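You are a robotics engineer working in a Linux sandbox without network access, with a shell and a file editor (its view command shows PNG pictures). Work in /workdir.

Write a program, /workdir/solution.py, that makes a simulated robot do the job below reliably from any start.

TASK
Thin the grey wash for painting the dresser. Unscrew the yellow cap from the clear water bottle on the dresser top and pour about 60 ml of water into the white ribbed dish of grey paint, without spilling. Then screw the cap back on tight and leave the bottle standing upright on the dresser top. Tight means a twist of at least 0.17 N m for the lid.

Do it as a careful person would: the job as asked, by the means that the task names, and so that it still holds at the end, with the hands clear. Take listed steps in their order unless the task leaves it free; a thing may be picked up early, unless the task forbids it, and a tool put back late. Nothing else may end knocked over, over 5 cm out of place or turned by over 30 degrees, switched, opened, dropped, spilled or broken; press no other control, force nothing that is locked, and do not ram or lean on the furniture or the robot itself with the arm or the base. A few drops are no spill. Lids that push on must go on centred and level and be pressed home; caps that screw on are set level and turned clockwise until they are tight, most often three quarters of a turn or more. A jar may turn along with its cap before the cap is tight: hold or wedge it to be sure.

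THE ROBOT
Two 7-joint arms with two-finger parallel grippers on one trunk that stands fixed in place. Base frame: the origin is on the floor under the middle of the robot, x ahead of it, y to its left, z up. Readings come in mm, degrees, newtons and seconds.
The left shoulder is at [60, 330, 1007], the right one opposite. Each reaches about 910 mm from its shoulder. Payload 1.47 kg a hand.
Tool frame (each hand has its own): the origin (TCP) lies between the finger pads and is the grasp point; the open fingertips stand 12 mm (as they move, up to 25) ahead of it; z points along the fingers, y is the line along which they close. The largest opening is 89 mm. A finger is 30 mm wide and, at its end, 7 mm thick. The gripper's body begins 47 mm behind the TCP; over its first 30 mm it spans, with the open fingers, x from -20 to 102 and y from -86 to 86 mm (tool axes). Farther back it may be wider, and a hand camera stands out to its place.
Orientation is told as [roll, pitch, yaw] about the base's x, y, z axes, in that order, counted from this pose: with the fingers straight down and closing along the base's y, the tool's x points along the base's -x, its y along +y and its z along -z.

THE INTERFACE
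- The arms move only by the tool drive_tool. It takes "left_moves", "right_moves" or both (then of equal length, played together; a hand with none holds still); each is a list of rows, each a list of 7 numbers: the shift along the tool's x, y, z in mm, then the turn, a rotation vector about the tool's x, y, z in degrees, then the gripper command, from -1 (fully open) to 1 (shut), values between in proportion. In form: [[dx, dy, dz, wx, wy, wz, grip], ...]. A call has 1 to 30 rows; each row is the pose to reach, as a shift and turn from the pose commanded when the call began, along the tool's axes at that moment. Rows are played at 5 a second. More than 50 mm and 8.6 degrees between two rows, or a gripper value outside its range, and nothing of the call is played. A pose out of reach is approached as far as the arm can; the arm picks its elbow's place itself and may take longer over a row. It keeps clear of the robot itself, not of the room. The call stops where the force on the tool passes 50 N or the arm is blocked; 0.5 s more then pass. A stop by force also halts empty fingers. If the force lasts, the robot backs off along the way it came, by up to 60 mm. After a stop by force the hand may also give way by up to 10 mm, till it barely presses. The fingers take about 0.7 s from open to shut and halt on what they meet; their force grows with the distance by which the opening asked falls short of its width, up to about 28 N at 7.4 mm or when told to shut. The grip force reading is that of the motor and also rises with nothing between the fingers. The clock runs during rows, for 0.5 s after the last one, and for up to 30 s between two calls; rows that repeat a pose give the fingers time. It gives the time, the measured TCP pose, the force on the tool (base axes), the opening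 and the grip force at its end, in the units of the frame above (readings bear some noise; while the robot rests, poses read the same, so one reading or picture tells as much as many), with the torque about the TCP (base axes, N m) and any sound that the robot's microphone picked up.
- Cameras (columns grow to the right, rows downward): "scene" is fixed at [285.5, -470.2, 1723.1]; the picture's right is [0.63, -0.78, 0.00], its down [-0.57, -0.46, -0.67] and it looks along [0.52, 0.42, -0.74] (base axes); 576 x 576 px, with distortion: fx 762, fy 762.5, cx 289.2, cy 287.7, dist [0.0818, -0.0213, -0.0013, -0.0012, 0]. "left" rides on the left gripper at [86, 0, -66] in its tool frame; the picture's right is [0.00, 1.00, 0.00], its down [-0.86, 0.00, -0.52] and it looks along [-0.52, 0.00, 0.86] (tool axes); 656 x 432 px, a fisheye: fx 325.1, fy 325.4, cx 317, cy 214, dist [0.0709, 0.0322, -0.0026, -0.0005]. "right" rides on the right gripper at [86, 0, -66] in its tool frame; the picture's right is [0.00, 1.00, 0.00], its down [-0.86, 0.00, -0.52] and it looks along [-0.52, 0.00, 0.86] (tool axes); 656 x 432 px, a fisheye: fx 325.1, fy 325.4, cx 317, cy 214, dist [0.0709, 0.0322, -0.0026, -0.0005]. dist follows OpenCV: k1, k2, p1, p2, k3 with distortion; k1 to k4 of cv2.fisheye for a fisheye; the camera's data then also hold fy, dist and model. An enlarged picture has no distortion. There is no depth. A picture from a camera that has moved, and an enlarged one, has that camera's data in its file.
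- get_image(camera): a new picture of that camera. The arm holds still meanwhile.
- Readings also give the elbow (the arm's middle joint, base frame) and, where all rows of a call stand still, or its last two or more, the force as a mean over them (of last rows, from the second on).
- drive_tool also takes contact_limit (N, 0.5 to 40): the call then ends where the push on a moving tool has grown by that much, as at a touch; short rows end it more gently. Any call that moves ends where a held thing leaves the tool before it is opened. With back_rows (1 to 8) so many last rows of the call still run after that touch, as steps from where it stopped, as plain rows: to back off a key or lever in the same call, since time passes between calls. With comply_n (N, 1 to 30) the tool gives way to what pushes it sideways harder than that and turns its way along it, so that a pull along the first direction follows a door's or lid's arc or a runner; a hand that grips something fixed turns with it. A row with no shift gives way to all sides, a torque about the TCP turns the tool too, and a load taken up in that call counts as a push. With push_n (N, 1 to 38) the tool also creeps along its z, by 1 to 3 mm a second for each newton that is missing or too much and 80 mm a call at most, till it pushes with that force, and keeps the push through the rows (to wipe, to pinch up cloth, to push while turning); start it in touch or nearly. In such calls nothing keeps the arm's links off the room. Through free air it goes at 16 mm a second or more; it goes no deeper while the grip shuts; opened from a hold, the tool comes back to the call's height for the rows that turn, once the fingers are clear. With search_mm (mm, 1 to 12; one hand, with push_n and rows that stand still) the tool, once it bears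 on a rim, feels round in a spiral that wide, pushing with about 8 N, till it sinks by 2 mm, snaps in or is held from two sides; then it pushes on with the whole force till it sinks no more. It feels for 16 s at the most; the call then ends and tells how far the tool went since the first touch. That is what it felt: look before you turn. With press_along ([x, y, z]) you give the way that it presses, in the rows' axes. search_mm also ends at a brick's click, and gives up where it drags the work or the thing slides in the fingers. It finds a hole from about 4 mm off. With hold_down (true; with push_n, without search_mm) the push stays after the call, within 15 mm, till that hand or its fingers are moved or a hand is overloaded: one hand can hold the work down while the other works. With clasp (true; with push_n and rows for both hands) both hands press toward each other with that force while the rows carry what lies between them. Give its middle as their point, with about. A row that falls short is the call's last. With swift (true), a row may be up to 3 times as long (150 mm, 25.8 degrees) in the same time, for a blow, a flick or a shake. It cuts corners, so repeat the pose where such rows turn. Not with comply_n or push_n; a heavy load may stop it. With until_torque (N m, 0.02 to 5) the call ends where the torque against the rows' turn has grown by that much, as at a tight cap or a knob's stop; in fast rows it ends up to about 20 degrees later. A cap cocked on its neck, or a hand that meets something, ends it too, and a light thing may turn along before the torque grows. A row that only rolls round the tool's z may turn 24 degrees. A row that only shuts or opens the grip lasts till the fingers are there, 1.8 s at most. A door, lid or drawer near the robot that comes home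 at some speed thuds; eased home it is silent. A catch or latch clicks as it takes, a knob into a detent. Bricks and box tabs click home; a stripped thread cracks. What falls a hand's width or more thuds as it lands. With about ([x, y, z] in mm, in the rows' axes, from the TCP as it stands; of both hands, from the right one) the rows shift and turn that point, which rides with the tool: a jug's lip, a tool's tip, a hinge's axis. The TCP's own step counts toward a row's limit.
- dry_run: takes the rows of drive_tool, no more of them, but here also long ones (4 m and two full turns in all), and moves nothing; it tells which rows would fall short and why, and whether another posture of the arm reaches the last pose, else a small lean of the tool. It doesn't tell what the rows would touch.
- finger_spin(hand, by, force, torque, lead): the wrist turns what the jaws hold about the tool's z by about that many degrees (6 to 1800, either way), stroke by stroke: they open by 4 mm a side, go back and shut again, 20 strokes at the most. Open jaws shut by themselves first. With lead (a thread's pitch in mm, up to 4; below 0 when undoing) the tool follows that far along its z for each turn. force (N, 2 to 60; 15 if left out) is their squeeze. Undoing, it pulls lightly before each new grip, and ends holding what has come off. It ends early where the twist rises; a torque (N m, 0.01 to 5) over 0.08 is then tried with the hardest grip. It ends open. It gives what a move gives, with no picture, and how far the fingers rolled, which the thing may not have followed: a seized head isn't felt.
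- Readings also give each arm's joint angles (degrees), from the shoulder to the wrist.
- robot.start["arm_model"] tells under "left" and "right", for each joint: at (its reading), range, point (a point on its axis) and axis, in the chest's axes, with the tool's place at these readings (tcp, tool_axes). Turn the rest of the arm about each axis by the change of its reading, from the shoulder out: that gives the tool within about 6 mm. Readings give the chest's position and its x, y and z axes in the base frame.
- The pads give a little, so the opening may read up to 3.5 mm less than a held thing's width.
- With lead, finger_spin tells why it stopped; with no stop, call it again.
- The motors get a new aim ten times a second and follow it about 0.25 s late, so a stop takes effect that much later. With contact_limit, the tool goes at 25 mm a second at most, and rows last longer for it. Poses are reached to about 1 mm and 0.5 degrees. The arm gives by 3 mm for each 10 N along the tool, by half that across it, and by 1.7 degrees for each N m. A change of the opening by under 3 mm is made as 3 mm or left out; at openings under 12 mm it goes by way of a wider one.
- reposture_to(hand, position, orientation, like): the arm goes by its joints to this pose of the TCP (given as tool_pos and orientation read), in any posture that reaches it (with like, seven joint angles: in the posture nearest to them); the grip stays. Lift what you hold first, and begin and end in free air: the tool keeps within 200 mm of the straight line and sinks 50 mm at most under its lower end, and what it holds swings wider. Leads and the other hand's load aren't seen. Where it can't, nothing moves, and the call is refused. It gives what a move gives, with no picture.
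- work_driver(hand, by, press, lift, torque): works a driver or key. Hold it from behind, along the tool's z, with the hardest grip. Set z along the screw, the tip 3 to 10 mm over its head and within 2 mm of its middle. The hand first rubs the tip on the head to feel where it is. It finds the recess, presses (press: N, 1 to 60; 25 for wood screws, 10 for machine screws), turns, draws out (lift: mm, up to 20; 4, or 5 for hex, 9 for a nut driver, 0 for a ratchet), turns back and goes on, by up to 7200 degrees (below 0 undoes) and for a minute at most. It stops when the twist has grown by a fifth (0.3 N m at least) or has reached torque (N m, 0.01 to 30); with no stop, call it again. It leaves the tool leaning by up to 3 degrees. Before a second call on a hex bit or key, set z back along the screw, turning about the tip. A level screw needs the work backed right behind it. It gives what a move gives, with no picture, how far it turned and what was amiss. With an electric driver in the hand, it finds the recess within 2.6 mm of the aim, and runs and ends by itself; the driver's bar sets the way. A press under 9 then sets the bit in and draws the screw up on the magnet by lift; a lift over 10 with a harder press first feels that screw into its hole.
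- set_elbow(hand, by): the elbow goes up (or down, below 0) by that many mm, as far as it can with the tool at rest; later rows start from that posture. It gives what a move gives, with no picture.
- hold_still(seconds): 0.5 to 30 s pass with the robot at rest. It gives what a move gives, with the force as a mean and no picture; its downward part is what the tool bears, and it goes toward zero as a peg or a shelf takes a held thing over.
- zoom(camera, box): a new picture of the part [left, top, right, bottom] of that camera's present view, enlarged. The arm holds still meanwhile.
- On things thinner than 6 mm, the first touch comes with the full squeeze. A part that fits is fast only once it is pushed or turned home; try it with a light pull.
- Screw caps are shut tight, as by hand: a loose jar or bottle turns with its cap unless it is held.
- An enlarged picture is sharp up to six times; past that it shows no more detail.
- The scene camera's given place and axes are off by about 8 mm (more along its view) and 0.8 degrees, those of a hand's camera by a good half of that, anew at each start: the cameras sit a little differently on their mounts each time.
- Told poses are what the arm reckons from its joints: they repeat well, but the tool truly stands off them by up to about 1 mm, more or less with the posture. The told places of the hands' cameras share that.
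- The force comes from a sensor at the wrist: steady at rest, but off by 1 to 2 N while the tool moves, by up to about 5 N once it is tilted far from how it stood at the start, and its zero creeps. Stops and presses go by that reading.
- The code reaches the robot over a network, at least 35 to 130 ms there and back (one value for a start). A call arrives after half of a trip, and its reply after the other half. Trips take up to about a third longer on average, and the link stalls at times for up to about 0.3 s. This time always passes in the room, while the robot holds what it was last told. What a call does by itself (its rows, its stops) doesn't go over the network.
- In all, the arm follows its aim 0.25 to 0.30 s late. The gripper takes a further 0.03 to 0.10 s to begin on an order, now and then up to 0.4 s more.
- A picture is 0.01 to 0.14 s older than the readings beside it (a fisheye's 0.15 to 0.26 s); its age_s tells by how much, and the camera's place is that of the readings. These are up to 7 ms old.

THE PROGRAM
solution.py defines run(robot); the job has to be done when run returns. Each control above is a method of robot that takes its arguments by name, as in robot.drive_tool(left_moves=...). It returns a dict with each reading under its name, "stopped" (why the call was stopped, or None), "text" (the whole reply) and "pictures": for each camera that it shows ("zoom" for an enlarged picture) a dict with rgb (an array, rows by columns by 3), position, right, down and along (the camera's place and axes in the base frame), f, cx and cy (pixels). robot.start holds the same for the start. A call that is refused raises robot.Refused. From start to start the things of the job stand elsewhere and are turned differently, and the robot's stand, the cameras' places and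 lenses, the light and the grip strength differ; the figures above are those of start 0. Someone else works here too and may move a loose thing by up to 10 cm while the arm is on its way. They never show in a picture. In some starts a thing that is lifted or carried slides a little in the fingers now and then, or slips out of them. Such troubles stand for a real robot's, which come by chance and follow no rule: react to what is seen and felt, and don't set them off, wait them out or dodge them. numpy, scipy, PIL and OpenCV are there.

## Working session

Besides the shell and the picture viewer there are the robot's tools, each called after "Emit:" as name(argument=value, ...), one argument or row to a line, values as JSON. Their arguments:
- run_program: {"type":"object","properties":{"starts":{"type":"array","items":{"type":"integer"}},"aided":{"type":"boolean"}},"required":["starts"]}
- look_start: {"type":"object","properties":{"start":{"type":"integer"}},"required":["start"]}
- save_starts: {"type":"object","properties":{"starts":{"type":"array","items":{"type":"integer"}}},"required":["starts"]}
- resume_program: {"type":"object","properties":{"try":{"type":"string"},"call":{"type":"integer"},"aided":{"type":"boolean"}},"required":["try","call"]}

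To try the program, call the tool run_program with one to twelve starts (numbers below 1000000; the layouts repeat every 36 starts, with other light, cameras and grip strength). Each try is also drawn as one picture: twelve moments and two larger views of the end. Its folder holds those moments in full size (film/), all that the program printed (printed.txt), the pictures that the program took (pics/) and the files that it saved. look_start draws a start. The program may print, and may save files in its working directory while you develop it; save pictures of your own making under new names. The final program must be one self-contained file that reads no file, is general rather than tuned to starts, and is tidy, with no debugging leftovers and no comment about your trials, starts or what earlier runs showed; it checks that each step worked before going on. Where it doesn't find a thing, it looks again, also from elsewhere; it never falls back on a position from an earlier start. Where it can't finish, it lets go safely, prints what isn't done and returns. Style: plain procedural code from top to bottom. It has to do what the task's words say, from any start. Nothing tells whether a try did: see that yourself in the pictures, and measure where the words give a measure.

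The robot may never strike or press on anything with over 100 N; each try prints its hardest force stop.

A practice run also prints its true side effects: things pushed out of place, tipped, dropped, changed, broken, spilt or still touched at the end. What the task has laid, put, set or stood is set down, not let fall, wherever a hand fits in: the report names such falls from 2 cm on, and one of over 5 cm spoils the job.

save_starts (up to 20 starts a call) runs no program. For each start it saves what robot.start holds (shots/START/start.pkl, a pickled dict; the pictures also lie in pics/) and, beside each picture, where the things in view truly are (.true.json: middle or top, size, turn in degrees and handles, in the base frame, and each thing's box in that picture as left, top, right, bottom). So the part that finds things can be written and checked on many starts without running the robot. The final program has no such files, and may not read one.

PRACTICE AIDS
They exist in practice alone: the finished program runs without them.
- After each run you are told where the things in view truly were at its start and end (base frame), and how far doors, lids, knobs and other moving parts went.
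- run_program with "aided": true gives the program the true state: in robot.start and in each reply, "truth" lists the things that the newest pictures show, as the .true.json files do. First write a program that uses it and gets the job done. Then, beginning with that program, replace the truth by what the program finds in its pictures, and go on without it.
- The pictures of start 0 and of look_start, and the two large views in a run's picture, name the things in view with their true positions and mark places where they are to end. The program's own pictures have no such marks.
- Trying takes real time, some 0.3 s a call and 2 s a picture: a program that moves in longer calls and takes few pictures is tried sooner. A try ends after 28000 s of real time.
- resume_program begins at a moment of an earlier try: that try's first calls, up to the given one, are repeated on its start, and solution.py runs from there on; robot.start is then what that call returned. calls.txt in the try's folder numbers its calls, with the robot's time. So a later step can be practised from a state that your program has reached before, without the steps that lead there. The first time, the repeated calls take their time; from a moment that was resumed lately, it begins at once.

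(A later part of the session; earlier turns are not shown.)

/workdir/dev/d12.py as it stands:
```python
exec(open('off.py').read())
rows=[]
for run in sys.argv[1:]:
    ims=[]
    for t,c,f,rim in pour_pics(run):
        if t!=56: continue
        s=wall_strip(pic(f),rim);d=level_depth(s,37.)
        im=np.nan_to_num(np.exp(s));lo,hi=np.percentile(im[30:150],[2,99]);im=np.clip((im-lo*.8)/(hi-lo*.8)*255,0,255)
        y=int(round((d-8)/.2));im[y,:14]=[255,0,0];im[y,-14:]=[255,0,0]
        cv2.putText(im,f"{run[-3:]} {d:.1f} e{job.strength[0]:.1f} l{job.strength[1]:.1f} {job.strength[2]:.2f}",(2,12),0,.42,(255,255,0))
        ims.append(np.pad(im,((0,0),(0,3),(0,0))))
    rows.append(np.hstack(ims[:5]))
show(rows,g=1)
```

View /workdir/pics/v.png

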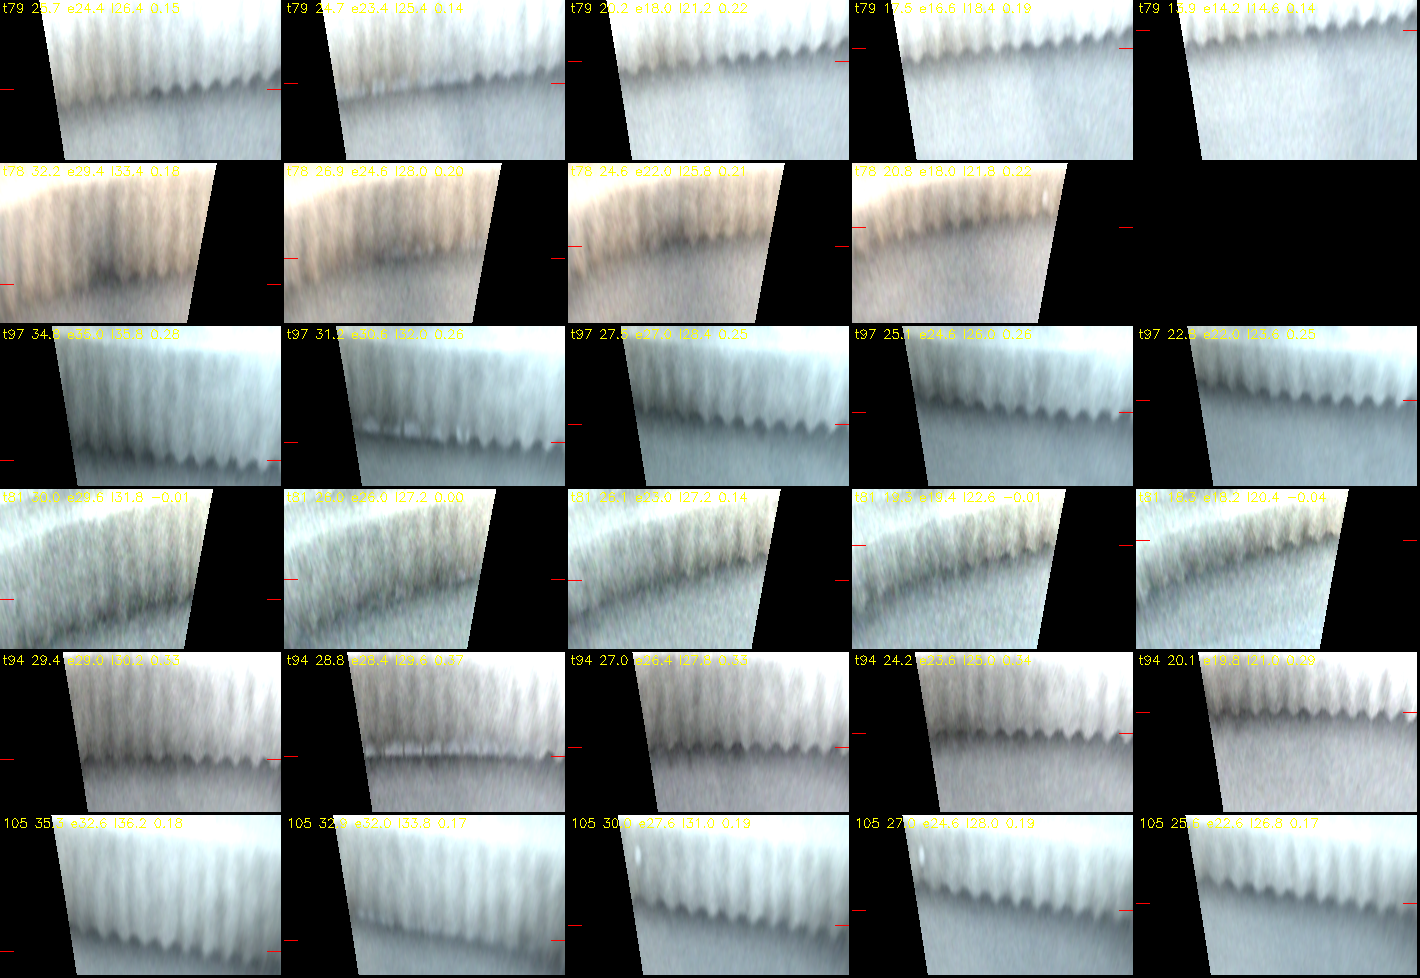

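```bash
cd /workdir/dev; sed -i 's/s=wall_strip(pic(f),rim);/v=pic(f);rim=fit_rim(v,rim);s=wall_strip(v,rim);/' d12.py; python d12.py 026_start79 026_start78 026_start97 026_start81 026_start94 026_start105; for r in 79 78; do grep "\] T 56" ../runs/026_start$r/log.txt; done
```

```text
[140.0] T 56.0 31.47 0.25 0.16 [722.1  17.9 913.1] -3.68
[187.5] T 56.0 30.04 0.26 0.16 [722.1  17.9 913.1] -3.42
[205.4] T 56.0 25.03 0.22 0.16 [722.2  18.  913.1] -3.08
[220.8] T 56.0 22.72 0.23 0.18 [722.5  18.2 912.7] -2.92
[238.8] T 56.0 19.43 0.23 0.19 [722.1  17.8 913. ] -2.86
[156.0] T 56.0 30.97 0.18 0.10 [535.5 151.5 914.2] -0.63
[202.4] T 56.0 25.94 0.19 0.10 [535.4 151.5 914. ] -0.56
[218.4] T 56.0 23.21 0.21 0.11 [535.5 151.2 914. ] -0.17
[236.3] T 56.0 19.07 0.21 0.14 [535.2 151.5 914.2] -0.04
```

View /workdir/pics/v.png

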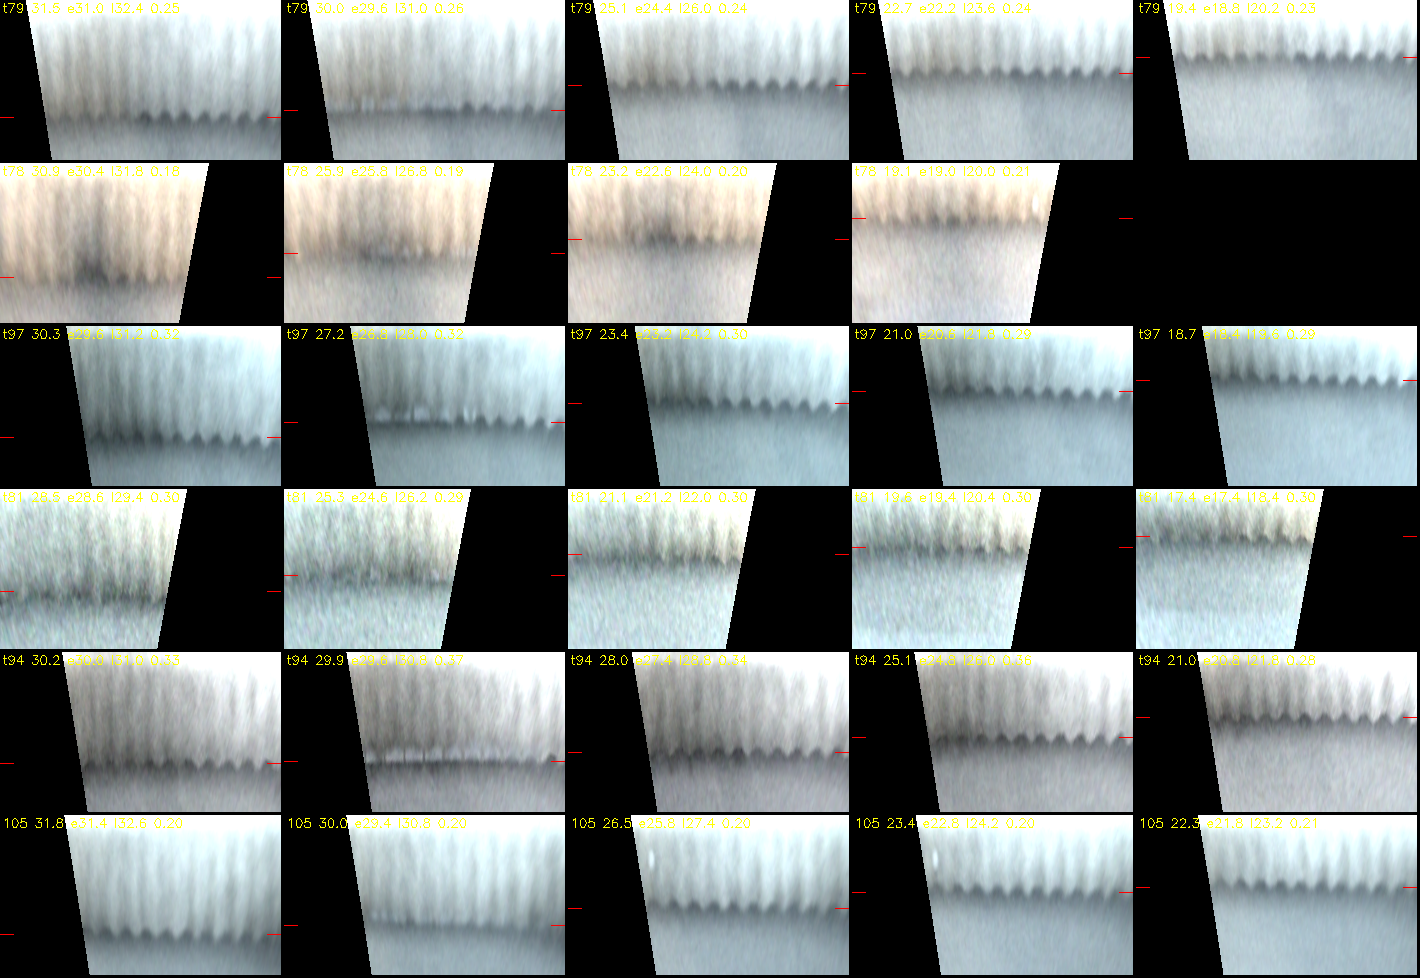

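```bash
cd /workdir/dev; ls; cat build.sh; wc -l p*.py; cat p1_move.py
```

```text
boot.py
build.sh
cam.py
d1.py
d10.py
d11.py
d12.py
d2.py
d3.py
d4.py
d5.py
d6.py
d7.py
d8.py
d9.py
dbg.py
e1.py
e10.py
e11.py
e2.py
e3.py
e4.py
e5.py
e6.py
e7.py
e8.py
e9.py
ed.py
final_v1.py
g1.py
k1.py
kin.py
lg.py
lib0.py
mk.sh
mk66.py
mont.py
o1.py
o2.py
o3.py
o4.py
o5.py
off.py
p1_move.py
p2_plan.py
p3_see.py
p4_job.py
p4_stream.py
t1.py
t2.py
t3.py
vp.py
x1.py
x2.py
x3.py
x4.py
#!/bin/bash
# build.sh [final] [extra.py]
cd /workdir/dev
if [ "$1" = final ]; then cat p1_move.py p2_plan.py p3_see.py p4_job.py | grep -v '^ *#D ' > ../solution.py
else cat p1_move.py p2_plan.py p3_see.py p4_job.py dbg.py $2 | sed 's/#D //' > ../solution.py; fi
python -m py_compile ../solution.py; rm -rf ../__pycache__; wc -l ../solution.py
  212 p1_move.py
  273 p2_plan.py
  333 p3_see.py
  684 p4_job.py
  613 p4_stream.py
 2115 total
"""Thin the grey wash: uncap the water bottle, pour 60 ml into the dish, cap the bottle again.

One hand (the holder) takes the bottle from the side and pours by rolling its wrist; the other
(the capper) works the cap from above. The amount is read from the level in the dish.
Lengths are in mm and angles in degrees. A pose is a pair (position, axes as columns).
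"""
import warnings
from contextlib import suppress
from types import SimpleNamespace

import cv2
import numpy as np
from scipy import ndimage
from scipy.optimize import least_squares
from scipy.spatial.transform import Rotation

WANTED_ML = 60.0
ENOUGH_ML = 57.5
TIGHT_NM = 0.35

DRESSER_HEIGHT = 863.0
DRESSER_DEPTH = 455.0
BOTTLE_RADIUS = 32.0
BOTTLE_HEIGHT = 203.0
MOUTH_RADIUS = 11.0
GRIP_HEIGHT = 110.0
SHOULDER_WIDTH = 56.5
CAP_MIDDLE = 199.5
CAP_GRIP_HEIGHT = 203.5
RING_MIDDLE = 189.0
DISH_RADIUS = 50.0
DISH_HEIGHT = 50.0
DISH_INNER_RADIUS = 44.0
ML_PER_MM = 6.1
SHADOW_DEPTH = 0.9
CHECK_TILT = 56.0
ML_PER_DEGREE = 22.0
THREAD_LEAD = 3.0
THREAD_TRAVEL = 3.2

HANDS = ("left", "right")
SIDE = {"left": 1, "right": -1}
OTHER = {"left": "right", "right": "left"}
OPEN, SHUT = -1.0, 1.0
UP = np.array([0.0, 0.0, 1.0])
FINGERS_DOWN = np.diag([-1.0, 1.0, -1.0])

job = SimpleNamespace()


class Trouble(Exception):
    """A step did not work and cannot be put right."""


class Slipped(Exception):
    """The tilted bottle slid in the fingers, and now stands upright in a fresh grip."""


# ---------------------------------------------------------------- poses and moves

def turn(axis, degrees):
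    return Rotation.from_rotvec(np.multiply.outer(np.radians(degrees), axis)).as_matrix()


def axes_of(orientation):
    return Rotation.from_euler("xyz", orientation, degrees=True).as_matrix() @ FINGERS_DOWN


def turn_between(first, second):
    """Rotation vector from one set of axes to another, in the first one's axes."""
    return np.degrees(Rotation.from_matrix(first.T @ second).as_rotvec())


def level_axes(heading):
    """Fingers level and pointing along the heading, with the camera on top."""
    return turn(UP, heading) @ np.array([[0.0, 0, 1], [0, -1, 0], [1, 0, 0]])


def down_axes(yaw):
    return turn(UP, yaw) @ FINGERS_DOWN


def heading_of(axes):
    return float(np.degrees(np.arctan2(axes[1, 2], axes[0, 2])))


def above(place, height):
    """The point at this height over a place on the dresser top."""
    return np.array([place[0], place[1], job.top + height])


def flat_distance(a, b):
    return float(np.hypot(a[0] - b[0], a[1] - b[1]))


def grip_for(opening):
    return 1.0 - 2.0 * opening / 89.0


def reading(hand, name):
    return np.array(job.reply[f"{hand}_{name}"], float)


def pose_of(hand):
    return reading(hand, "tool_pos"), axes_of(reading(hand, "orientation"))


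def resync(hand):
    job.aim[hand] = pose_of(hand)


def line(start, end, step=30.0, swing=7.0):
    """Evenly spaced poses from one pose (left out) to another."""
    spin = turn_between(start[1], end[1])
    count = int(max(1, np.ceil(np.linalg.norm(end[0] - start[0]) / step), np.ceil(np.linalg.norm(spin) / swing)))
    return [(start[0] + (end[0] - start[0]) * share, start[1] @ turn(spin, share))
            for share in np.arange(1, count + 1) / count]


def through(hand, poses):
    """A path from where the hand is through these poses, with steps put in where they lie far apart."""
    return [pose for start, end in zip([job.aim[hand]] + poses, poses) for pose in line(start, end, 26.0, 8.2)]


def follow(paths, **options):
    """Drive each hand through its list of poses. Returns why the robot stopped, or None."""
    length = max(len(poses) for poses in paths.values())
    for first in range(0, length, 30):
        moves, ends = {}, {}
        for hand, poses in paths.items():
            position, axes = job.aim[hand]
            part = (poses + poses[-1:] * (length - len(poses)))[first:first + 30]
            moves[hand + "_moves"] = [[*(axes.T @ (p - position)).tolist(), *turn_between(axes, a).tolist(),
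                                       float(job.grip[hand])] for p, a in part]
            ends[hand] = part[-1]
        job.reply = job.robot.drive_tool(**moves, **options)
        job.aim.update(ends)
        stopped = "out of reach" if "out of reach" in job.reply["text"] else job.reply["stopped"]
        if stopped or "push_n" in options:
            for hand in paths:
                resync(hand)
        if stopped:
            return stopped
    return None


def move(hand, position=None, axes=None, step=30.0, swing=7.0, rest=0, **options):
    start = job.aim[hand]
    end = (start[0] if position is None else np.array(position, float), start[1] if axes is None else axes)
    return follow({hand: line(start, end, step, swing) + [end] * rest}, **options)


def arrived(hand):
    (position, axes), aim = pose_of(hand), job.aim[hand]
    return np.linalg.norm(position - aim[0]) < 6 and np.linalg.norm(turn_between(axes, aim[1])) < 4


def travel(hand, poses):
    """Follow a path through free air, and check that the hand got to its end."""
    stopped = follow({hand: poses})
    if stopped:
        raise Trouble(f"the {hand} hand was stopped on its way ({stopped})")
    if not arrived(hand):
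        raise Trouble(f"the {hand} hand did not reach its place")


def go(hand, position=None, axes=None, step=30.0, swing=7.0):
    start = job.aim[hand]
    end = (start[0] if position is None else np.array(position, float), start[1] if axes is None else axes)
    travel(hand, line(start, end, step, swing))


def settle(hand, position, axes):
    """Go to a pose in free air and take out what error remains."""
    go(hand, position, axes)
    for _ in range(2):
        wait(0.5)
        now, now_axes = pose_of(hand)
        if np.linalg.norm(now - position) < 0.5 and np.linalg.norm(turn_between(now_axes, axes)) < 0.35:
            return
        resync(hand)
        go(hand, position, axes)


def set_grip(hand, grip):
    job.grip[hand] = grip
    move(hand, rest=1)
    return float(reading(hand, "width"))


def wait(seconds):
    job.reply = job.robot.hold_still(seconds=seconds)


def load_on(hand):
    """The weight that the hand bears at rest."""
    wait(0.6)
    return float(-reading(hand, "mean force")[2])


def reposture(hand, position, axes, joints):
    with warnings.catch_warnings():
        warnings.simplefilter("ignore")
        orientation = Rotation.from_matrix(axes @ FINGERS_DOWN).as_euler("xyz", degrees=True)
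    job.reply = job.robot.reposture_to(hand=hand, position=[float(v) for v in position],
                                       orientation=orientation.tolist(), like=[float(v) for v in joints])
    job.aim[hand] = (np.array(position, float), axes)
    if job.reply["stopped"] or np.linalg.norm(pose_of(hand)[0] - position) > 6:
        resync(hand)
        raise Trouble(f"the {hand} arm could not change its posture")
```

```bash
cd /workdir/dev; cat p4_job.py
```

```text
# ---------------------------------------------------------------- taking the bottle

def stage_pose(hand):
    return np.array([430.0, SIDE[hand] * 150, 1240.0]), level_axes(-SIDE[hand] * 55)


def change_posture(hand, pose):
    reposture(hand, *pose, posture(hand, [pose]).joints[0])


def survey():
    """Look over the dresser from above, from further places if need be, until bottle and dish are found."""
    for x, y, pitch in ((380, 170, -18), (440, 300, -12), (470, 130, 0)):
        poses = {hand: (np.array([x, SIDE[hand] * y, 1310.0]), axes_of([0, pitch, 0])) for hand in HANDS}
        for hand in HANDS:
            if np.linalg.norm(turn_between(job.aim[hand][1], poses[hand][1])) > 45:
                change_posture(hand, poses[hand])
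        if follow({hand: line(job.aim[hand], poses[hand], step=40) for hand in HANDS}):
            raise Trouble("the hands were stopped on their way to look")
        views = [picture(camera) for camera in (*HANDS, "scene")]
        if x == 380:
            map_dresser(views[:2])
        job.bottle, job.dish = find_bottle(views), find_dish(views[:2])
        if job.bottle is not None and job.dish is not None:
            job.dish_seen = {camera: place for camera, view in zip((*HANDS, "scene"), views)
                             if (place := find_dish([view], job.dish, 60)) is not None}
            #D note("dish seen", job.dish_seen)
            mark_clutter()
            return
    raise Trouble("the bottle or the dish is not to be seen")


def withdraw(hand):
    """Take the open hand away from the bottle: back, up, and home."""
    position, axes = job.aim[hand]
    behind = min(0.0, float((job.bottle - position[:2]) @ axes[:2, 2]) - APPROACH[0][1])
    if position[2] < job.top + GRIP_HEIGHT + APPROACH[0][0] - 5:
        go(hand, above(position + 0.5 * behind * axes[:, 2], max(position[2] - job.top, GRIP_HEIGHT + 15)), step=20)
        go(hand, above(position + behind * axes[:, 2], GRIP_HEIGHT + 45))
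        go(hand, above(job.aim[hand][0], GRIP_HEIGHT + APPROACH[0][0]))
    go(hand, *stage_pose(hand), step=40)


def find_neck(height_known=False):
    """Where the holder's camera sees the standing bottle's cap, or the ring on its open neck; else None."""
    shape, height = (CAPPED_SHAPE, CAP_MIDDLE) if job.capped else (RING_SHAPE, RING_MIDDLE)
    expected = above(job.bottle, height)
    wait(0.5)
    seen = find_yellow(picture(job.holder), shape, expected, 50, expected[2] if height_known else None)
    return None if seen is None or abs(seen[2] - expected[2]) > 20 else seen


def measure_mount(heading):
    """The camera sits a little off its told place. Views of the cap from two sides tell by how much."""
    hand, (lift, back) = job.holder, APPROACH[2]
    swings = [swing for swing in (30, -30, 22, -22, 15, -15) if ease(hand, [
        side_pose(job.bottle, heading + share * swing, lift, back) for share in (0.5, 1)]) > 4]
    if not swings:
        return
    equations, sights = [], []
    for swing in (0, swings[0], 0):
        go(hand, *side_pose(job.bottle, heading + swing, lift, back), step=20, swing=5)
        sights.append(find_neck())
        equations.append(np.hstack([-pose_of(hand)[1], np.eye(3)[:, :2]]))
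    if any(sight is None for sight in sights) or np.linalg.norm(sights[0] - sights[2]) > 2.5:
        return
    solution = np.linalg.lstsq(np.vstack(equations), (np.array(sights) - above((0, 0), CAP_MIDDLE)).ravel(),
                               rcond=None)[0]
    #D note("mount", swings[0], solution)
    if np.linalg.norm(solution[:3]) < 30:
        job.mount_error[hand] = solution[:3]


def close_on_bottle(heading):
    """From just over the grip, come down and shut: first loosely, so that the bottle finds the middle."""
    hand = job.holder
    go(hand, *side_pose(job.bottle, heading), step=15)
    job.empty_load = load_on(hand)
    for opening in (66, 0, 70, 0):
        set_grip(hand, grip_for(opening))
    job.slid = 0.0
    return SHOULDER_WIDTH < reading(hand, "width") < 65


def approach(heading):
    """Bring the open fingers round the bottle, looking at every stage. False if it has been moved."""
    hand, planned = job.holder, job.bottle
    change_posture(hand, stage_pose(hand))
    for lift, back in APPROACH:
        go(hand, *side_pose(job.bottle, heading, lift, back), step=40 if back > 100 else 20)
        if (lift, back) == APPROACH[2] and not job.mount_error[hand].any():
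            measure_mount(heading)
        seen = find_neck(height_known=lift > 100)
        if seen is None or flat_distance(seen, planned) > 40:
            return False
        shift, job.bottle = flat_distance(seen, job.bottle), seen[:2]
        if shift > 5:
            go(hand, *side_pose(job.bottle, heading, lift, back), step=15)
    return True


def take_bottle():
    for _ in range(5):
        survey()
        plans = {hand: plan_job(hand) for hand in HANDS}
        able = [hand for hand in HANDS if plans[hand]]
        if not able:
            raise Trouble("neither hand can reach both the bottle and the dish")
        hand = min(able, key=lambda name: plans[name].cost)
        job.holder, job.capper, job.plan = hand, OTHER[hand], plans[hand]
        #D note("plan", hand, job.front, job.bottle, job.dish, job.plan)
        if approach(job.plan.grasp) and close_on_bottle(job.plan.grasp):
            return
        print("The bottle is not where it was; looking again.")
        set_grip(hand, OPEN)
        withdraw(hand)
    raise Trouble("the bottle could not be gripped")


def grip_afresh():
    """Let the bottle stand by itself, look where it is, and grip it at the proper height."""
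    hand = job.holder
    position, axes = job.aim[hand]
    heading = heading_of(axes)
    for opening in (66, 89):
        set_grip(hand, grip_for(opening))
    job.bottle = position[:2]
    for back in (0, 70):
        go(hand, *side_pose(job.bottle, heading, APPROACH[-1][0], back), step=15)
        seen = find_neck()
        if seen is not None:
            job.bottle = seen[:2]
            go(hand, *side_pose(job.bottle, heading, APPROACH[-1][0], back), step=15)
            go(hand, *side_pose(job.bottle, heading, APPROACH[-1][0]), step=15)
            if close_on_bottle(heading):
                return
            set_grip(hand, OPEN)
    raise Trouble("the bottle no longer stands between the fingers")


def lower(hand, height):
    """Lower a hand toward this height over the dresser, until a second touch confirms the first."""
    for _ in range(4):
        start = job.aim[hand][0]
        move(hand, above(start, height - 5), step=3, contact_limit=3.0)
        #D note("down at", job.aim[hand][0][2] - job.top - height, reading(hand, "width"))
        if not job.top + height + 3 < job.aim[hand][0][2] < start[2] - 1.5:
            return


def set_down():
    lower(job.holder, GRIP_HEIGHT)
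    grip_afresh()


def carry(end):
    """Carry the upright bottle, low over the dresser, to above a pose. If it slides down, grip it afresh."""
    hand = job.holder
    for _ in range(8):
        poses = plan_carry(hand, job.aim[hand], end)[2]
        #D note("carry", round(poses[0][0][2] - job.top - GRIP_HEIGHT), len(poses))
        stopped = follow({hand: line(job.aim[hand], poses[0], step=8)})
        load = load_on(hand) - job.empty_load
        if not stopped and load > 1.0:
            stopped = follow({hand: poses[1:]}, contact_limit=2.5)
        borne = load > 1.0 and load_on(hand) - job.empty_load > load - 1.2
        width = reading(hand, "width")
        #D note("  carried", bool(stopped), round(load, 2), borne, width)
        if borne and width > SHOULDER_WIDTH:
            if not stopped:
                return
            continue
        print("The bottle has slid in the fingers.")
        if can_stand(job.aim[hand][0]) or width < 40:
            set_down()
        else:
            job.slid += 15
    raise Trouble("the bottle could not be carried")


def dish_has_moved():
    """Look whether the dish still stands where it did, and note its new place if not.

    The cameras disagree by some centimetres, so each is compared with what it showed before.
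    """
    views = {}
    for camera in (job.capper, "scene"):
        views[camera] = picture(camera)
        last = job.dish_seen.get(camera)
        place = find_dish([views[camera]], job.dish if last is None else last, 40 if last is None else 18)
        #D note("dish by", camera, place, "last", last)
        if place is not None:
            job.dish_seen[camera] = place
            return False
    for camera, view in views.items():
        last = job.dish_seen.get(camera, job.dish)
        place = find_dish([view], last)
        if place is not None:
            #D note("dish now", camera, place, "was", last)
            job.dish, job.dish_seen = job.dish + place - last, {camera: place}
            return True
    return False


def bring_to_work():
    """Stand the bottle where the other hand can reach its cap."""
    hand = job.holder
    if dish_has_moved():
        mark_clutter()
        job.plan = plan_job(hand)
        if not job.plan:
            raise Trouble("the dish has been moved out of this hand's reach")
    if flat_distance(job.plan.place, job.bottle) > 20 or abs(job.plan.heading - heading_of(job.aim[hand][1])) > 1:
        carry(side_pose(job.plan.place, job.plan.heading))
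        set_down()
    job.work = job.aim[hand]


# ---------------------------------------------------------------- the cap

def fly(place, spin):
    """Take the upright capper straight to a place and a wrist angle."""
    hand = job.capper
    start, first = job.aim[hand][0], spin_of(hand)
    count = int(1 + max(np.linalg.norm(place - start) / 25, abs(spin - first) / 7))
    points, spins = np.linspace(start, place, count + 1)[1:], np.linspace(first, spin, count + 1)[1:]
    for part in np.array_split(np.arange(count), 1 + int(abs(spin - first) / 130)):
        travel(hand, through(hand, [cap_pose(hand, points[k], points[k, 2] - job.top, spins[k]) for k in part]))


def cap_in_hand(view):
    """How far along the fingers the capper's camera sees the cap that they hold; None if it doesn't."""
    position, axes = pose_of(job.capper)
    cap = find_yellow(view, CAP_SHAPE, position + 4 * axes[:, 2], 28, upper_half=True)
    if cap is None:
        return None
    eye, sight = axes.T @ (view["position"] - position), axes.T @ (cap - view["position"])
    return float(eye[2] - eye[0] * sight[2] / sight[0])


def centre_over(spins):
    """Find the bottle's axis from above. Two views from opposite sides cancel the camera's offset."""
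    hand = job.capper
    shape, height = (CAPPED_SHAPE, CAP_MIDDLE) if job.capped else (RING_SHAPE, RING_MIDDLE)
    expected = above(job.bottle, height)
    for rise in (0, 14):
        places, views = [], []
        for spin in spins:
            fly(above(job.bottle, HOVER + rise), spin)
            wait(0.5)
            views.append(picture(hand))
            places.append(find_yellow(views[-1], shape, expected, 25, expected[2], upper_half=not job.capped))
        if all(place is not None for place in places) and flat_distance(*places) < 24:
            job.neck = np.mean(places, 0)[:2]
            #D note("neck", job.neck, "half", (places[0] - places[1]) / 2, "from tcp", job.neck - job.bottle)
            return views[-1]
    raise Trouble("the neck of the bottle is not to be seen")


def holds_cap():
    return 26 < reading(job.capper, "width") < 35


def spin_cap(degrees, **options):
    job.reply = job.robot.finger_spin(hand=job.capper, by=degrees, force=25,
                                      lead=float(np.sign(degrees)) * THREAD_LEAD, **options)
    resync(job.capper)
    position, axes = job.aim[job.capper]
    job.aim[job.capper] = position, down_axes(bearing((0, 0), -axes[:, 0]))
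    #D note("spun", degrees, job.aim[job.capper][0][2] - job.top - CAP_GRIP_HEIGHT, state(job.capper), tail())
    return job.reply["stopped"] or ""


def feel_cap_top():
    """The tool's height when its shut fingertips rest on the cap."""
    hand = job.capper
    go(hand, above(job.neck, CAP_MIDDLE + 44), step=15)
    set_grip(hand, SHUT)
    for _ in range(3):
        start = job.aim[hand][0][2]
        move(hand, above(job.neck, CAP_MIDDLE + 16), step=2, contact_limit=3.0)
        height = job.aim[hand][0][2]
        if height > start - 1:
            break
    #D note("cap top", round(height - job.top, 1))
    go(hand, above(job.neck, CAP_MIDDLE + 44), step=15)
    set_grip(hand, grip_for(50))
    return height


def grip_cap(rise):
    """Grip the cap where it sits on the neck, this much over its tight height."""
    hand = job.capper
    axes = job.aim[hand][1]
    settle(hand, above(job.neck, CAP_MIDDLE + 44), axes)
    if move(hand, above(job.neck, CAP_GRIP_HEIGHT + rise), step=10, contact_limit=8.0):
        raise Trouble("the fingers met the cap on their way down")
    set_grip(hand, SHUT)
    if not holds_cap():
        raise Trouble("the cap is not between the fingers")


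def unscrew():
    """Turn the gripped cap until it comes off, and lift it clear."""
    hand = job.capper
    for _ in range(3):
        spin_cap(-900)
        set_grip(hand, SHUT)
        if not holds_cap():
            raise Trouble("the cap is not between the fingers")
        if not move(hand, above(job.neck, CAP_MIDDLE + 30), step=4, contact_limit=6.0) and holds_cap():
            job.capped = False
            go(hand, above(job.neck, HOVER))
            job.cap_seen = cap_in_hand(picture(hand))
            #D note("cap seen", job.cap_seen)
            return
    raise Trouble("the cap does not come off")


def uncap():
    hand = job.capper
    change_posture(hand, cap_pose(hand, (400, SIDE[hand] * 200), 380, -55))
    centre_over((-55, 125))
    job.tight_top = feel_cap_top()
    grip_cap(0)
    job.tight = False
    unscrew()


def set_cap_on():
    """Lower the cap onto the neck, feeling for it if need be. True if it went down to its thread."""
    hand = job.capper
    seen = cap_in_hand(centre_over((30, -150)))
    if not holds_cap():
        raise Trouble("the cap has slipped out of the fingers")
    slide = None if seen is None or job.cap_seen is None else seen - job.cap_seen
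    seat = above(job.neck, CAP_GRIP_HEIGHT + THREAD_TRAVEL)
    expected = seat + (slide or 0.0) * UP
    settle(hand, expected + 22 * UP, job.aim[hand][1])
    move(hand, expected - 9 * UP, step=2, contact_limit=3.0)
    #D note("cap slide", slide, "touch", job.aim[hand][0] - seat, reading(hand, "force"))
    on_rim = slide is None or job.aim[hand][0][2] > expected[2] + 2.5
    if on_rim:
        move(hand, push_n=8.0, search_mm=5.0, rest=1)
        #D note("   searched", job.aim[hand][0] - seat, reading(hand, "width"), tail()[:120])
    height = job.aim[hand][0][2]
    if height > expected[2] + 3.5 or not holds_cap():
        move(hand, above(job.aim[hand][0], HOVER), step=10, rest=2)
        resync(hand)
        return False
    job.capped = True
    if on_rim or abs(height - seat[2]) > 1.2:
        set_grip(hand, grip_for(50))
        move(hand, above(job.aim[hand][0], HOVER), step=15, rest=2)
        resync(hand)
        centre_over((30, -150))
        grip_cap(THREAD_TRAVEL)
    return True


def recap():
    """Screw the cap on until it resists, and feel that it is as far down as it was at first."""
    hand = job.capper
    for _ in range(4):
        if not set_cap_on():
            continue
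        stopped = spin_cap(720, torque=TIGHT_NM) or spin_cap(720, torque=TIGHT_NM)
        set_grip(hand, grip_for(50))
        rise = feel_cap_top() - job.tight_top
        if "torque" in stopped and rise < 1.5:
            print("The cap is on and tight.")
            job.tight = True
            return
        print("The cap did not run down its thread; setting it on again.")
        centre_over((-55, 125))
        grip_cap(min(rise, 6.0))
        unscrew()
    raise Trouble("it does not run down its thread")


# ---------------------------------------------------------------- pouring

def lip_in_hand(view):
    """The pouring lip in the tool's axes, from where the holder's camera sees the yellow ring on the neck."""
    position, axes = pose_of(job.holder)
    expected = position + (RING_MIDDLE - GRIP_HEIGHT - job.slid) * axes[:, 0]
    for askew in (0, 14, -14):
        ring = find_yellow(view, RING_SHAPE @ (axes @ turn(UP, askew))[:, [1, 2, 0]].T, expected, 50)
        if ring is not None:
            return axes.T @ (ring - position) + [BOTTLE_HEIGHT - RING_MIDDLE, -SIDE[job.holder] * MOUTH_RADIUS, 0]
    return None


def watch_bottle():
    """Take the holder's picture, and follow the bottle if it has slid in the fingers."""
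    view = picture(job.holder)
    lip = lip_in_hand(view)
    if lip is not None and (abs(lip - job.lip) > [2.5, 4, 6]).any():
        #D note("SLID", lip - job.seated_lip)
        job.lip, job.slid = lip, max(0.0, job.seated_lip[0] - lip[0])
    return view


def stand_bottle_up():
    """Rock a bottle that has slid far back onto its foot, without lifting it, and grip it afresh."""
    hand = job.holder
    print("The tilted bottle is not as it should be in the fingers; standing it up.")
    way = pour_way(hand, job.plan.pour)
    for _ in range(3):
        width = reading(hand, "width")
        if width < 20:
            raise Trouble("the bottle has fallen out of the fingers")
        if width < SHOULDER_WIDTH:
            job.slid = 32 + 1.55 * (SHOULDER_WIDTH - width)
        watch_bottle()
        position, axes = pose_of(hand)
        askew = np.arctan2(SIDE[hand] * (job.seated_lip[1] - job.lip[1]), job.lip[0] + 10)
        lean = np.arctan2(axes[:, 0] @ way, axes[2, 0]) + askew
        #D note("standing up", width, job.slid, job.lip, np.degrees([askew, lean]), state(hand)); picture("scene")
        if abs(lean) < 0.05:
            break
        length, height = GRIP_HEIGHT + job.slid, position[2] - job.top
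        poses = []
        for angle in np.linspace(lean, 0, 2 + int(abs(lean) / 0.05))[1:]:
            back = min(length * (np.sin(lean) - np.sin(angle)), 100)
            rise = max(0.0, length + 2 - height) * (1 - (angle / lean) ** 2)
            poses.append((position - back * way + rise * UP, axes @ turn(UP, SIDE[hand] * np.degrees(lean - angle))))
        follow({hand: through(hand, poses)})
    job.tilt = 0.0
    if not can_stand(job.aim[hand][0]) and reading(hand, "width") > 50:
        carry(job.work)
    set_down()


def tilt_to(tilt, rate=4.0):
    """Turn the bottle to a tilt, by this many degrees a row, and check that it is still well held."""
    hand = job.holder
    if job.slid < 24:
        angles = np.linspace(job.tilt, tilt, int(max(1, np.ceil(abs(tilt - job.tilt) / rate))) + 1)[1:]
        job.tilt = tilt
        stopped = follow({hand: through(hand, [pour_pose(hand, job.plan.pour, angle, job.lip) for angle in angles])})
        if not stopped and arrived(hand) and reading(hand, "width") > SHOULDER_WIDTH:
            return
    stand_bottle_up()
    if tilt:
        raise Slipped


def read_level(deepest=37.0):
    """The depth of the liquid under the rim; None if the dish is not under the lip."""
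    view = watch_bottle()
    rim = fit_rim(view, job.rim, (6, 3))
    if rim is None:
        return None
    job.rim = rim
    depth = level_depth(wall_strip(view, rim), deepest)
    #D note("T", round(job.tilt, 2), round(depth, 2), "%.2f %.2f" % job.strength[2:], rim, job.reply.get(job.holder + "_mean force", reading(job.holder, "force"))[2])
    return depth


def still_level():
    """The level at rest, always from the same pose, so that two readings differ only by the rise."""
    tilt_to(CHECK_TILT)
    wait(3.0)
    return read_level()


def reach_dish():
    """Bring the open bottle to the dish and tilt it part way. False if the dish is no longer there."""
    hand = job.holder
    start = pour_pose(hand, job.plan.pour, 0)
    path = plan_carry(hand, job.work, start)[2][::2]
    fly(*plan_parking(job.capper, path + [pour_pose(hand, job.plan.pour, tilt) for tilt in range(0, 100, 12)]))
    if dish_has_moved():
        return False
    job.seated_lip = job.lip = lip_in_hand(picture(hand))
    if job.lip is None:
        raise Trouble("the neck of the bottle is not to be seen")
    carry(start)
    watch_bottle()
    if job.slid > 10 and can_stand(start[0]):
        print("The bottle has slid in the fingers.")
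        set_down()
        carry(start)
        watch_bottle()
    if dish_has_moved():
        return False
    tilt_to(45)
    view = watch_bottle()
    place = find_dish([view], job.dish, 110)
    rim = fit_rim(view, above(job.dish if place is None else place, DISH_HEIGHT))
    #D note("dish", job.dish, place, rim, state(hand))
    if rim is None:
        return False
    moved = flat_distance(rim, job.dish)
    job.dish, job.rim = rim[:2], rim
    return moved < 30


def find_onset():
    """Tilt on by half degrees until the level in the dish rises. False if that could not be watched."""
    dry, loads = [], []
    tilt_to(job.flow_tilt - 3)
    while job.tilt < 98:
        job.flow_tilt = job.tilt
        loads.append(-reading(job.holder, "force")[2])
        if len(loads) > 12 and np.median(loads[:-4][-20:]) - np.mean(loads[-4:]) > 0.8:
            return False
        usual = np.percentile(dry[-14:], 65) if dry else None
        for least_ml in (6, 8):
            depth = read_level(usual + 2.5) if dry else read_level()
            if depth is None:
                return False
            if not dry or (usual - depth) * ML_PER_MM < least_ml:
                break
            wait(1.0)
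        else:
            return True
        dry.append(depth)
        tilt_to(job.tilt + 0.5)
    raise Trouble("no water comes out of the bottle")


def put_back():
    """Right the bottle and stand it at the work place again."""
    if job.grip[job.holder] == OPEN:
        raise Trouble("the bottle is no longer held")
    if job.tilt:
        tilt_to(0)
        watch_bottle()
    position = job.aim[job.holder][0]
    if position[2] > job.top + GRIP_HEIGHT + 3 or flat_distance(position, job.work[0]) > 30:
        carry(job.work)
        set_down()


def find_dish_again():
    print("The dish is not where it was; looking again.")
    put_back()
    dish_has_moved()
    mark_clutter()
    plan = plan_pour(job.holder)
    if not plan or plan_carry(job.holder, job.work, pour_pose(job.holder, plan[2], 0))[0] < 0:
        raise Trouble("the dish has been moved out of this hand's reach")
    job.plan.pour = plan[2]


def true_tilt():
    return float(np.degrees(np.arccos(pose_of(job.holder)[1][2, 0])))


def creep_to(tilt):
    """Come up to a tilt from below by the hand's readings, since every tenth of a degree counts."""
    tilt_to(tilt - 5)
    tilt_to(tilt - 0.3, rate=1.0)
    while true_tilt() < tilt - 0.07 and job.tilt < tilt + 0.8:
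        #D note("   creep", round(job.tilt, 2), round(true_tilt(), 2))
        tilt_to(job.tilt + 0.15)


def add_dose():
    """Tilt until water runs, or by as much more as lets the next dose out; then tilt back."""
    if job.poured > 6:
        creep_to(job.flow_tilt + min(WANTED_ML - job.poured, 24) / ML_PER_DEGREE)
        wait(5.0)
    elif job.searches == 4:
        raise Trouble("the level in the dish does not show any water")
    else:
        job.searches += 1
        if find_onset():
            wait(2.5)
    job.flow_tilt = true_tilt()
    #D note("DOSE", round(job.tilt, 2), round(true_tilt(), 2))
    tilt_to(max(CHECK_TILT, job.tilt - 14), rate=7.0)


def pour():
    """Pour in doses: each runs until it dies down, and the rise of the wash at rest sets the next."""
    for _ in range(14):
        with suppress(Slipped):
            depth = still_level() if job.tilt or reach_dish() else None
            if depth is None:
                find_dish_again()
                continue
            job.first_depth = job.first_depth or depth
            job.poured = (job.first_depth - depth) * ML_PER_MM
            #D note("POURED", round(job.poured, 1), "at", round(job.flow_tilt, 2))
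            if job.poured > ENOUGH_ML:
                print(f"Poured about {job.poured:.0f} ml.")
                return
            add_dose()
    raise Trouble("the dish did not fill")


# ---------------------------------------------------------------- the job

def park_capper():
    """Open the capper and take it away. A cap that it still holds is set down on the dresser first."""
    hand = job.capper
    if job.aim[hand][0][2] < job.top + CAP_MIDDLE + 12:
        set_grip(hand, grip_for(55))
    position = job.aim[hand][0]
    go(hand, above(position, max(HOVER, position[2] - job.top)), step=15)
    if job.grip[hand] == SHUT and holds_cap():
        place = plan_cap_rest(hand)
        fly(above(place, HOVER), 0)
        fly(above(place, 60), 0)
        lower(hand, 15)
        set_grip(hand, grip_for(55))
        fly(above(place, HOVER), 0)
    fly(above((400, SIDE[hand] * 220), 380), spin_of(hand))


def release_bottle():
    """Let go of the standing bottle, take the hand away, and look that the bottle stands."""
    hand = job.holder
    if job.grip[hand] != OPEN:
        if job.tilt and reading(hand, "width") > 20:
            tilt_to(0)
        if not job.tilt and job.aim[hand][0][2] > job.top + GRIP_HEIGHT + 3:
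            lower(hand, GRIP_HEIGHT)
        job.bottle = job.aim[hand][0][:2]
        for opening in (66, 89):
            set_grip(hand, grip_for(opening))
    position, axes = job.aim[hand]
    go(hand, *side_pose(position, heading_of(axes), APPROACH[-1][0], back=60), step=15)
    job.stands = find_neck() is not None
    withdraw(hand)


def back_off():
    for hand in HANDS:
        if job.aim[hand][1][2, 2] > -0.5:
            set_grip(hand, OPEN)
            withdraw(hand)


def attempt(step, what):
    """Take one step of the job, and tell whether it worked."""
    try:
        step()
        return True
    except (Trouble, job.robot.Refused) as reason:
        print(f"Trouble with {what}: {reason}.")
        #D note("NOT DONE", what, reason); snapshot()
        return False


def work_through():
    """The steps in their order. After one that fails, only those that leave things safe are taken."""
    job.grip = {hand: OPEN for hand in HANDS}
    if not attempt(take_bottle, "taking the bottle"):
        attempt(back_off, "taking the hand away")
        return
    job.stands = False
    if attempt(bring_to_work, "bringing the bottle to both hands"):
        if attempt(uncap, "unscrewing the cap"):
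            attempt(pour, "pouring")
            if attempt(put_back, "putting the bottle back"):
                attempt(recap, "screwing the cap on")
        attempt(park_capper, "taking the hand away from the cap")
    attempt(release_bottle, "letting go of the bottle")


def run(robot):
    job.robot, job.reply, job.top = robot, robot.start, DRESSER_HEIGHT
    job.capped, job.tight, job.stands = True, True, True
    job.slid, job.tilt, job.flow_tilt = 0.0, 0.0, CHECK_TILT + 13
    job.poured, job.first_depth, job.searches = 0.0, None, 0
    #D debug_start(robot)
    job.aim = {hand: pose_of(hand) for hand in HANDS}
    job.mount_error = {hand: np.zeros(3) for hand in HANDS}
    chest = np.array(robot.start["chest position"], float)
    job.shoulder = {hand: chest + [60, SIDE[hand] * 330, 0] for hand in HANDS}
    for _ in range(3):
        work_through()
        if job.poured > ENOUGH_ML or not (job.tight and job.stands):
            break
    if not ENOUGH_ML < job.poured < WANTED_ML + 12:
        print(f"Not done: about {job.poured:.0f} ml went into the dish, not {WANTED_ML:.0f} ml.")
    if not job.tight:
        print("Not done: the cap is not screwed on tight.")
    if not job.stands:
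        print("Not done: the bottle was not seen to stand upright.")
```

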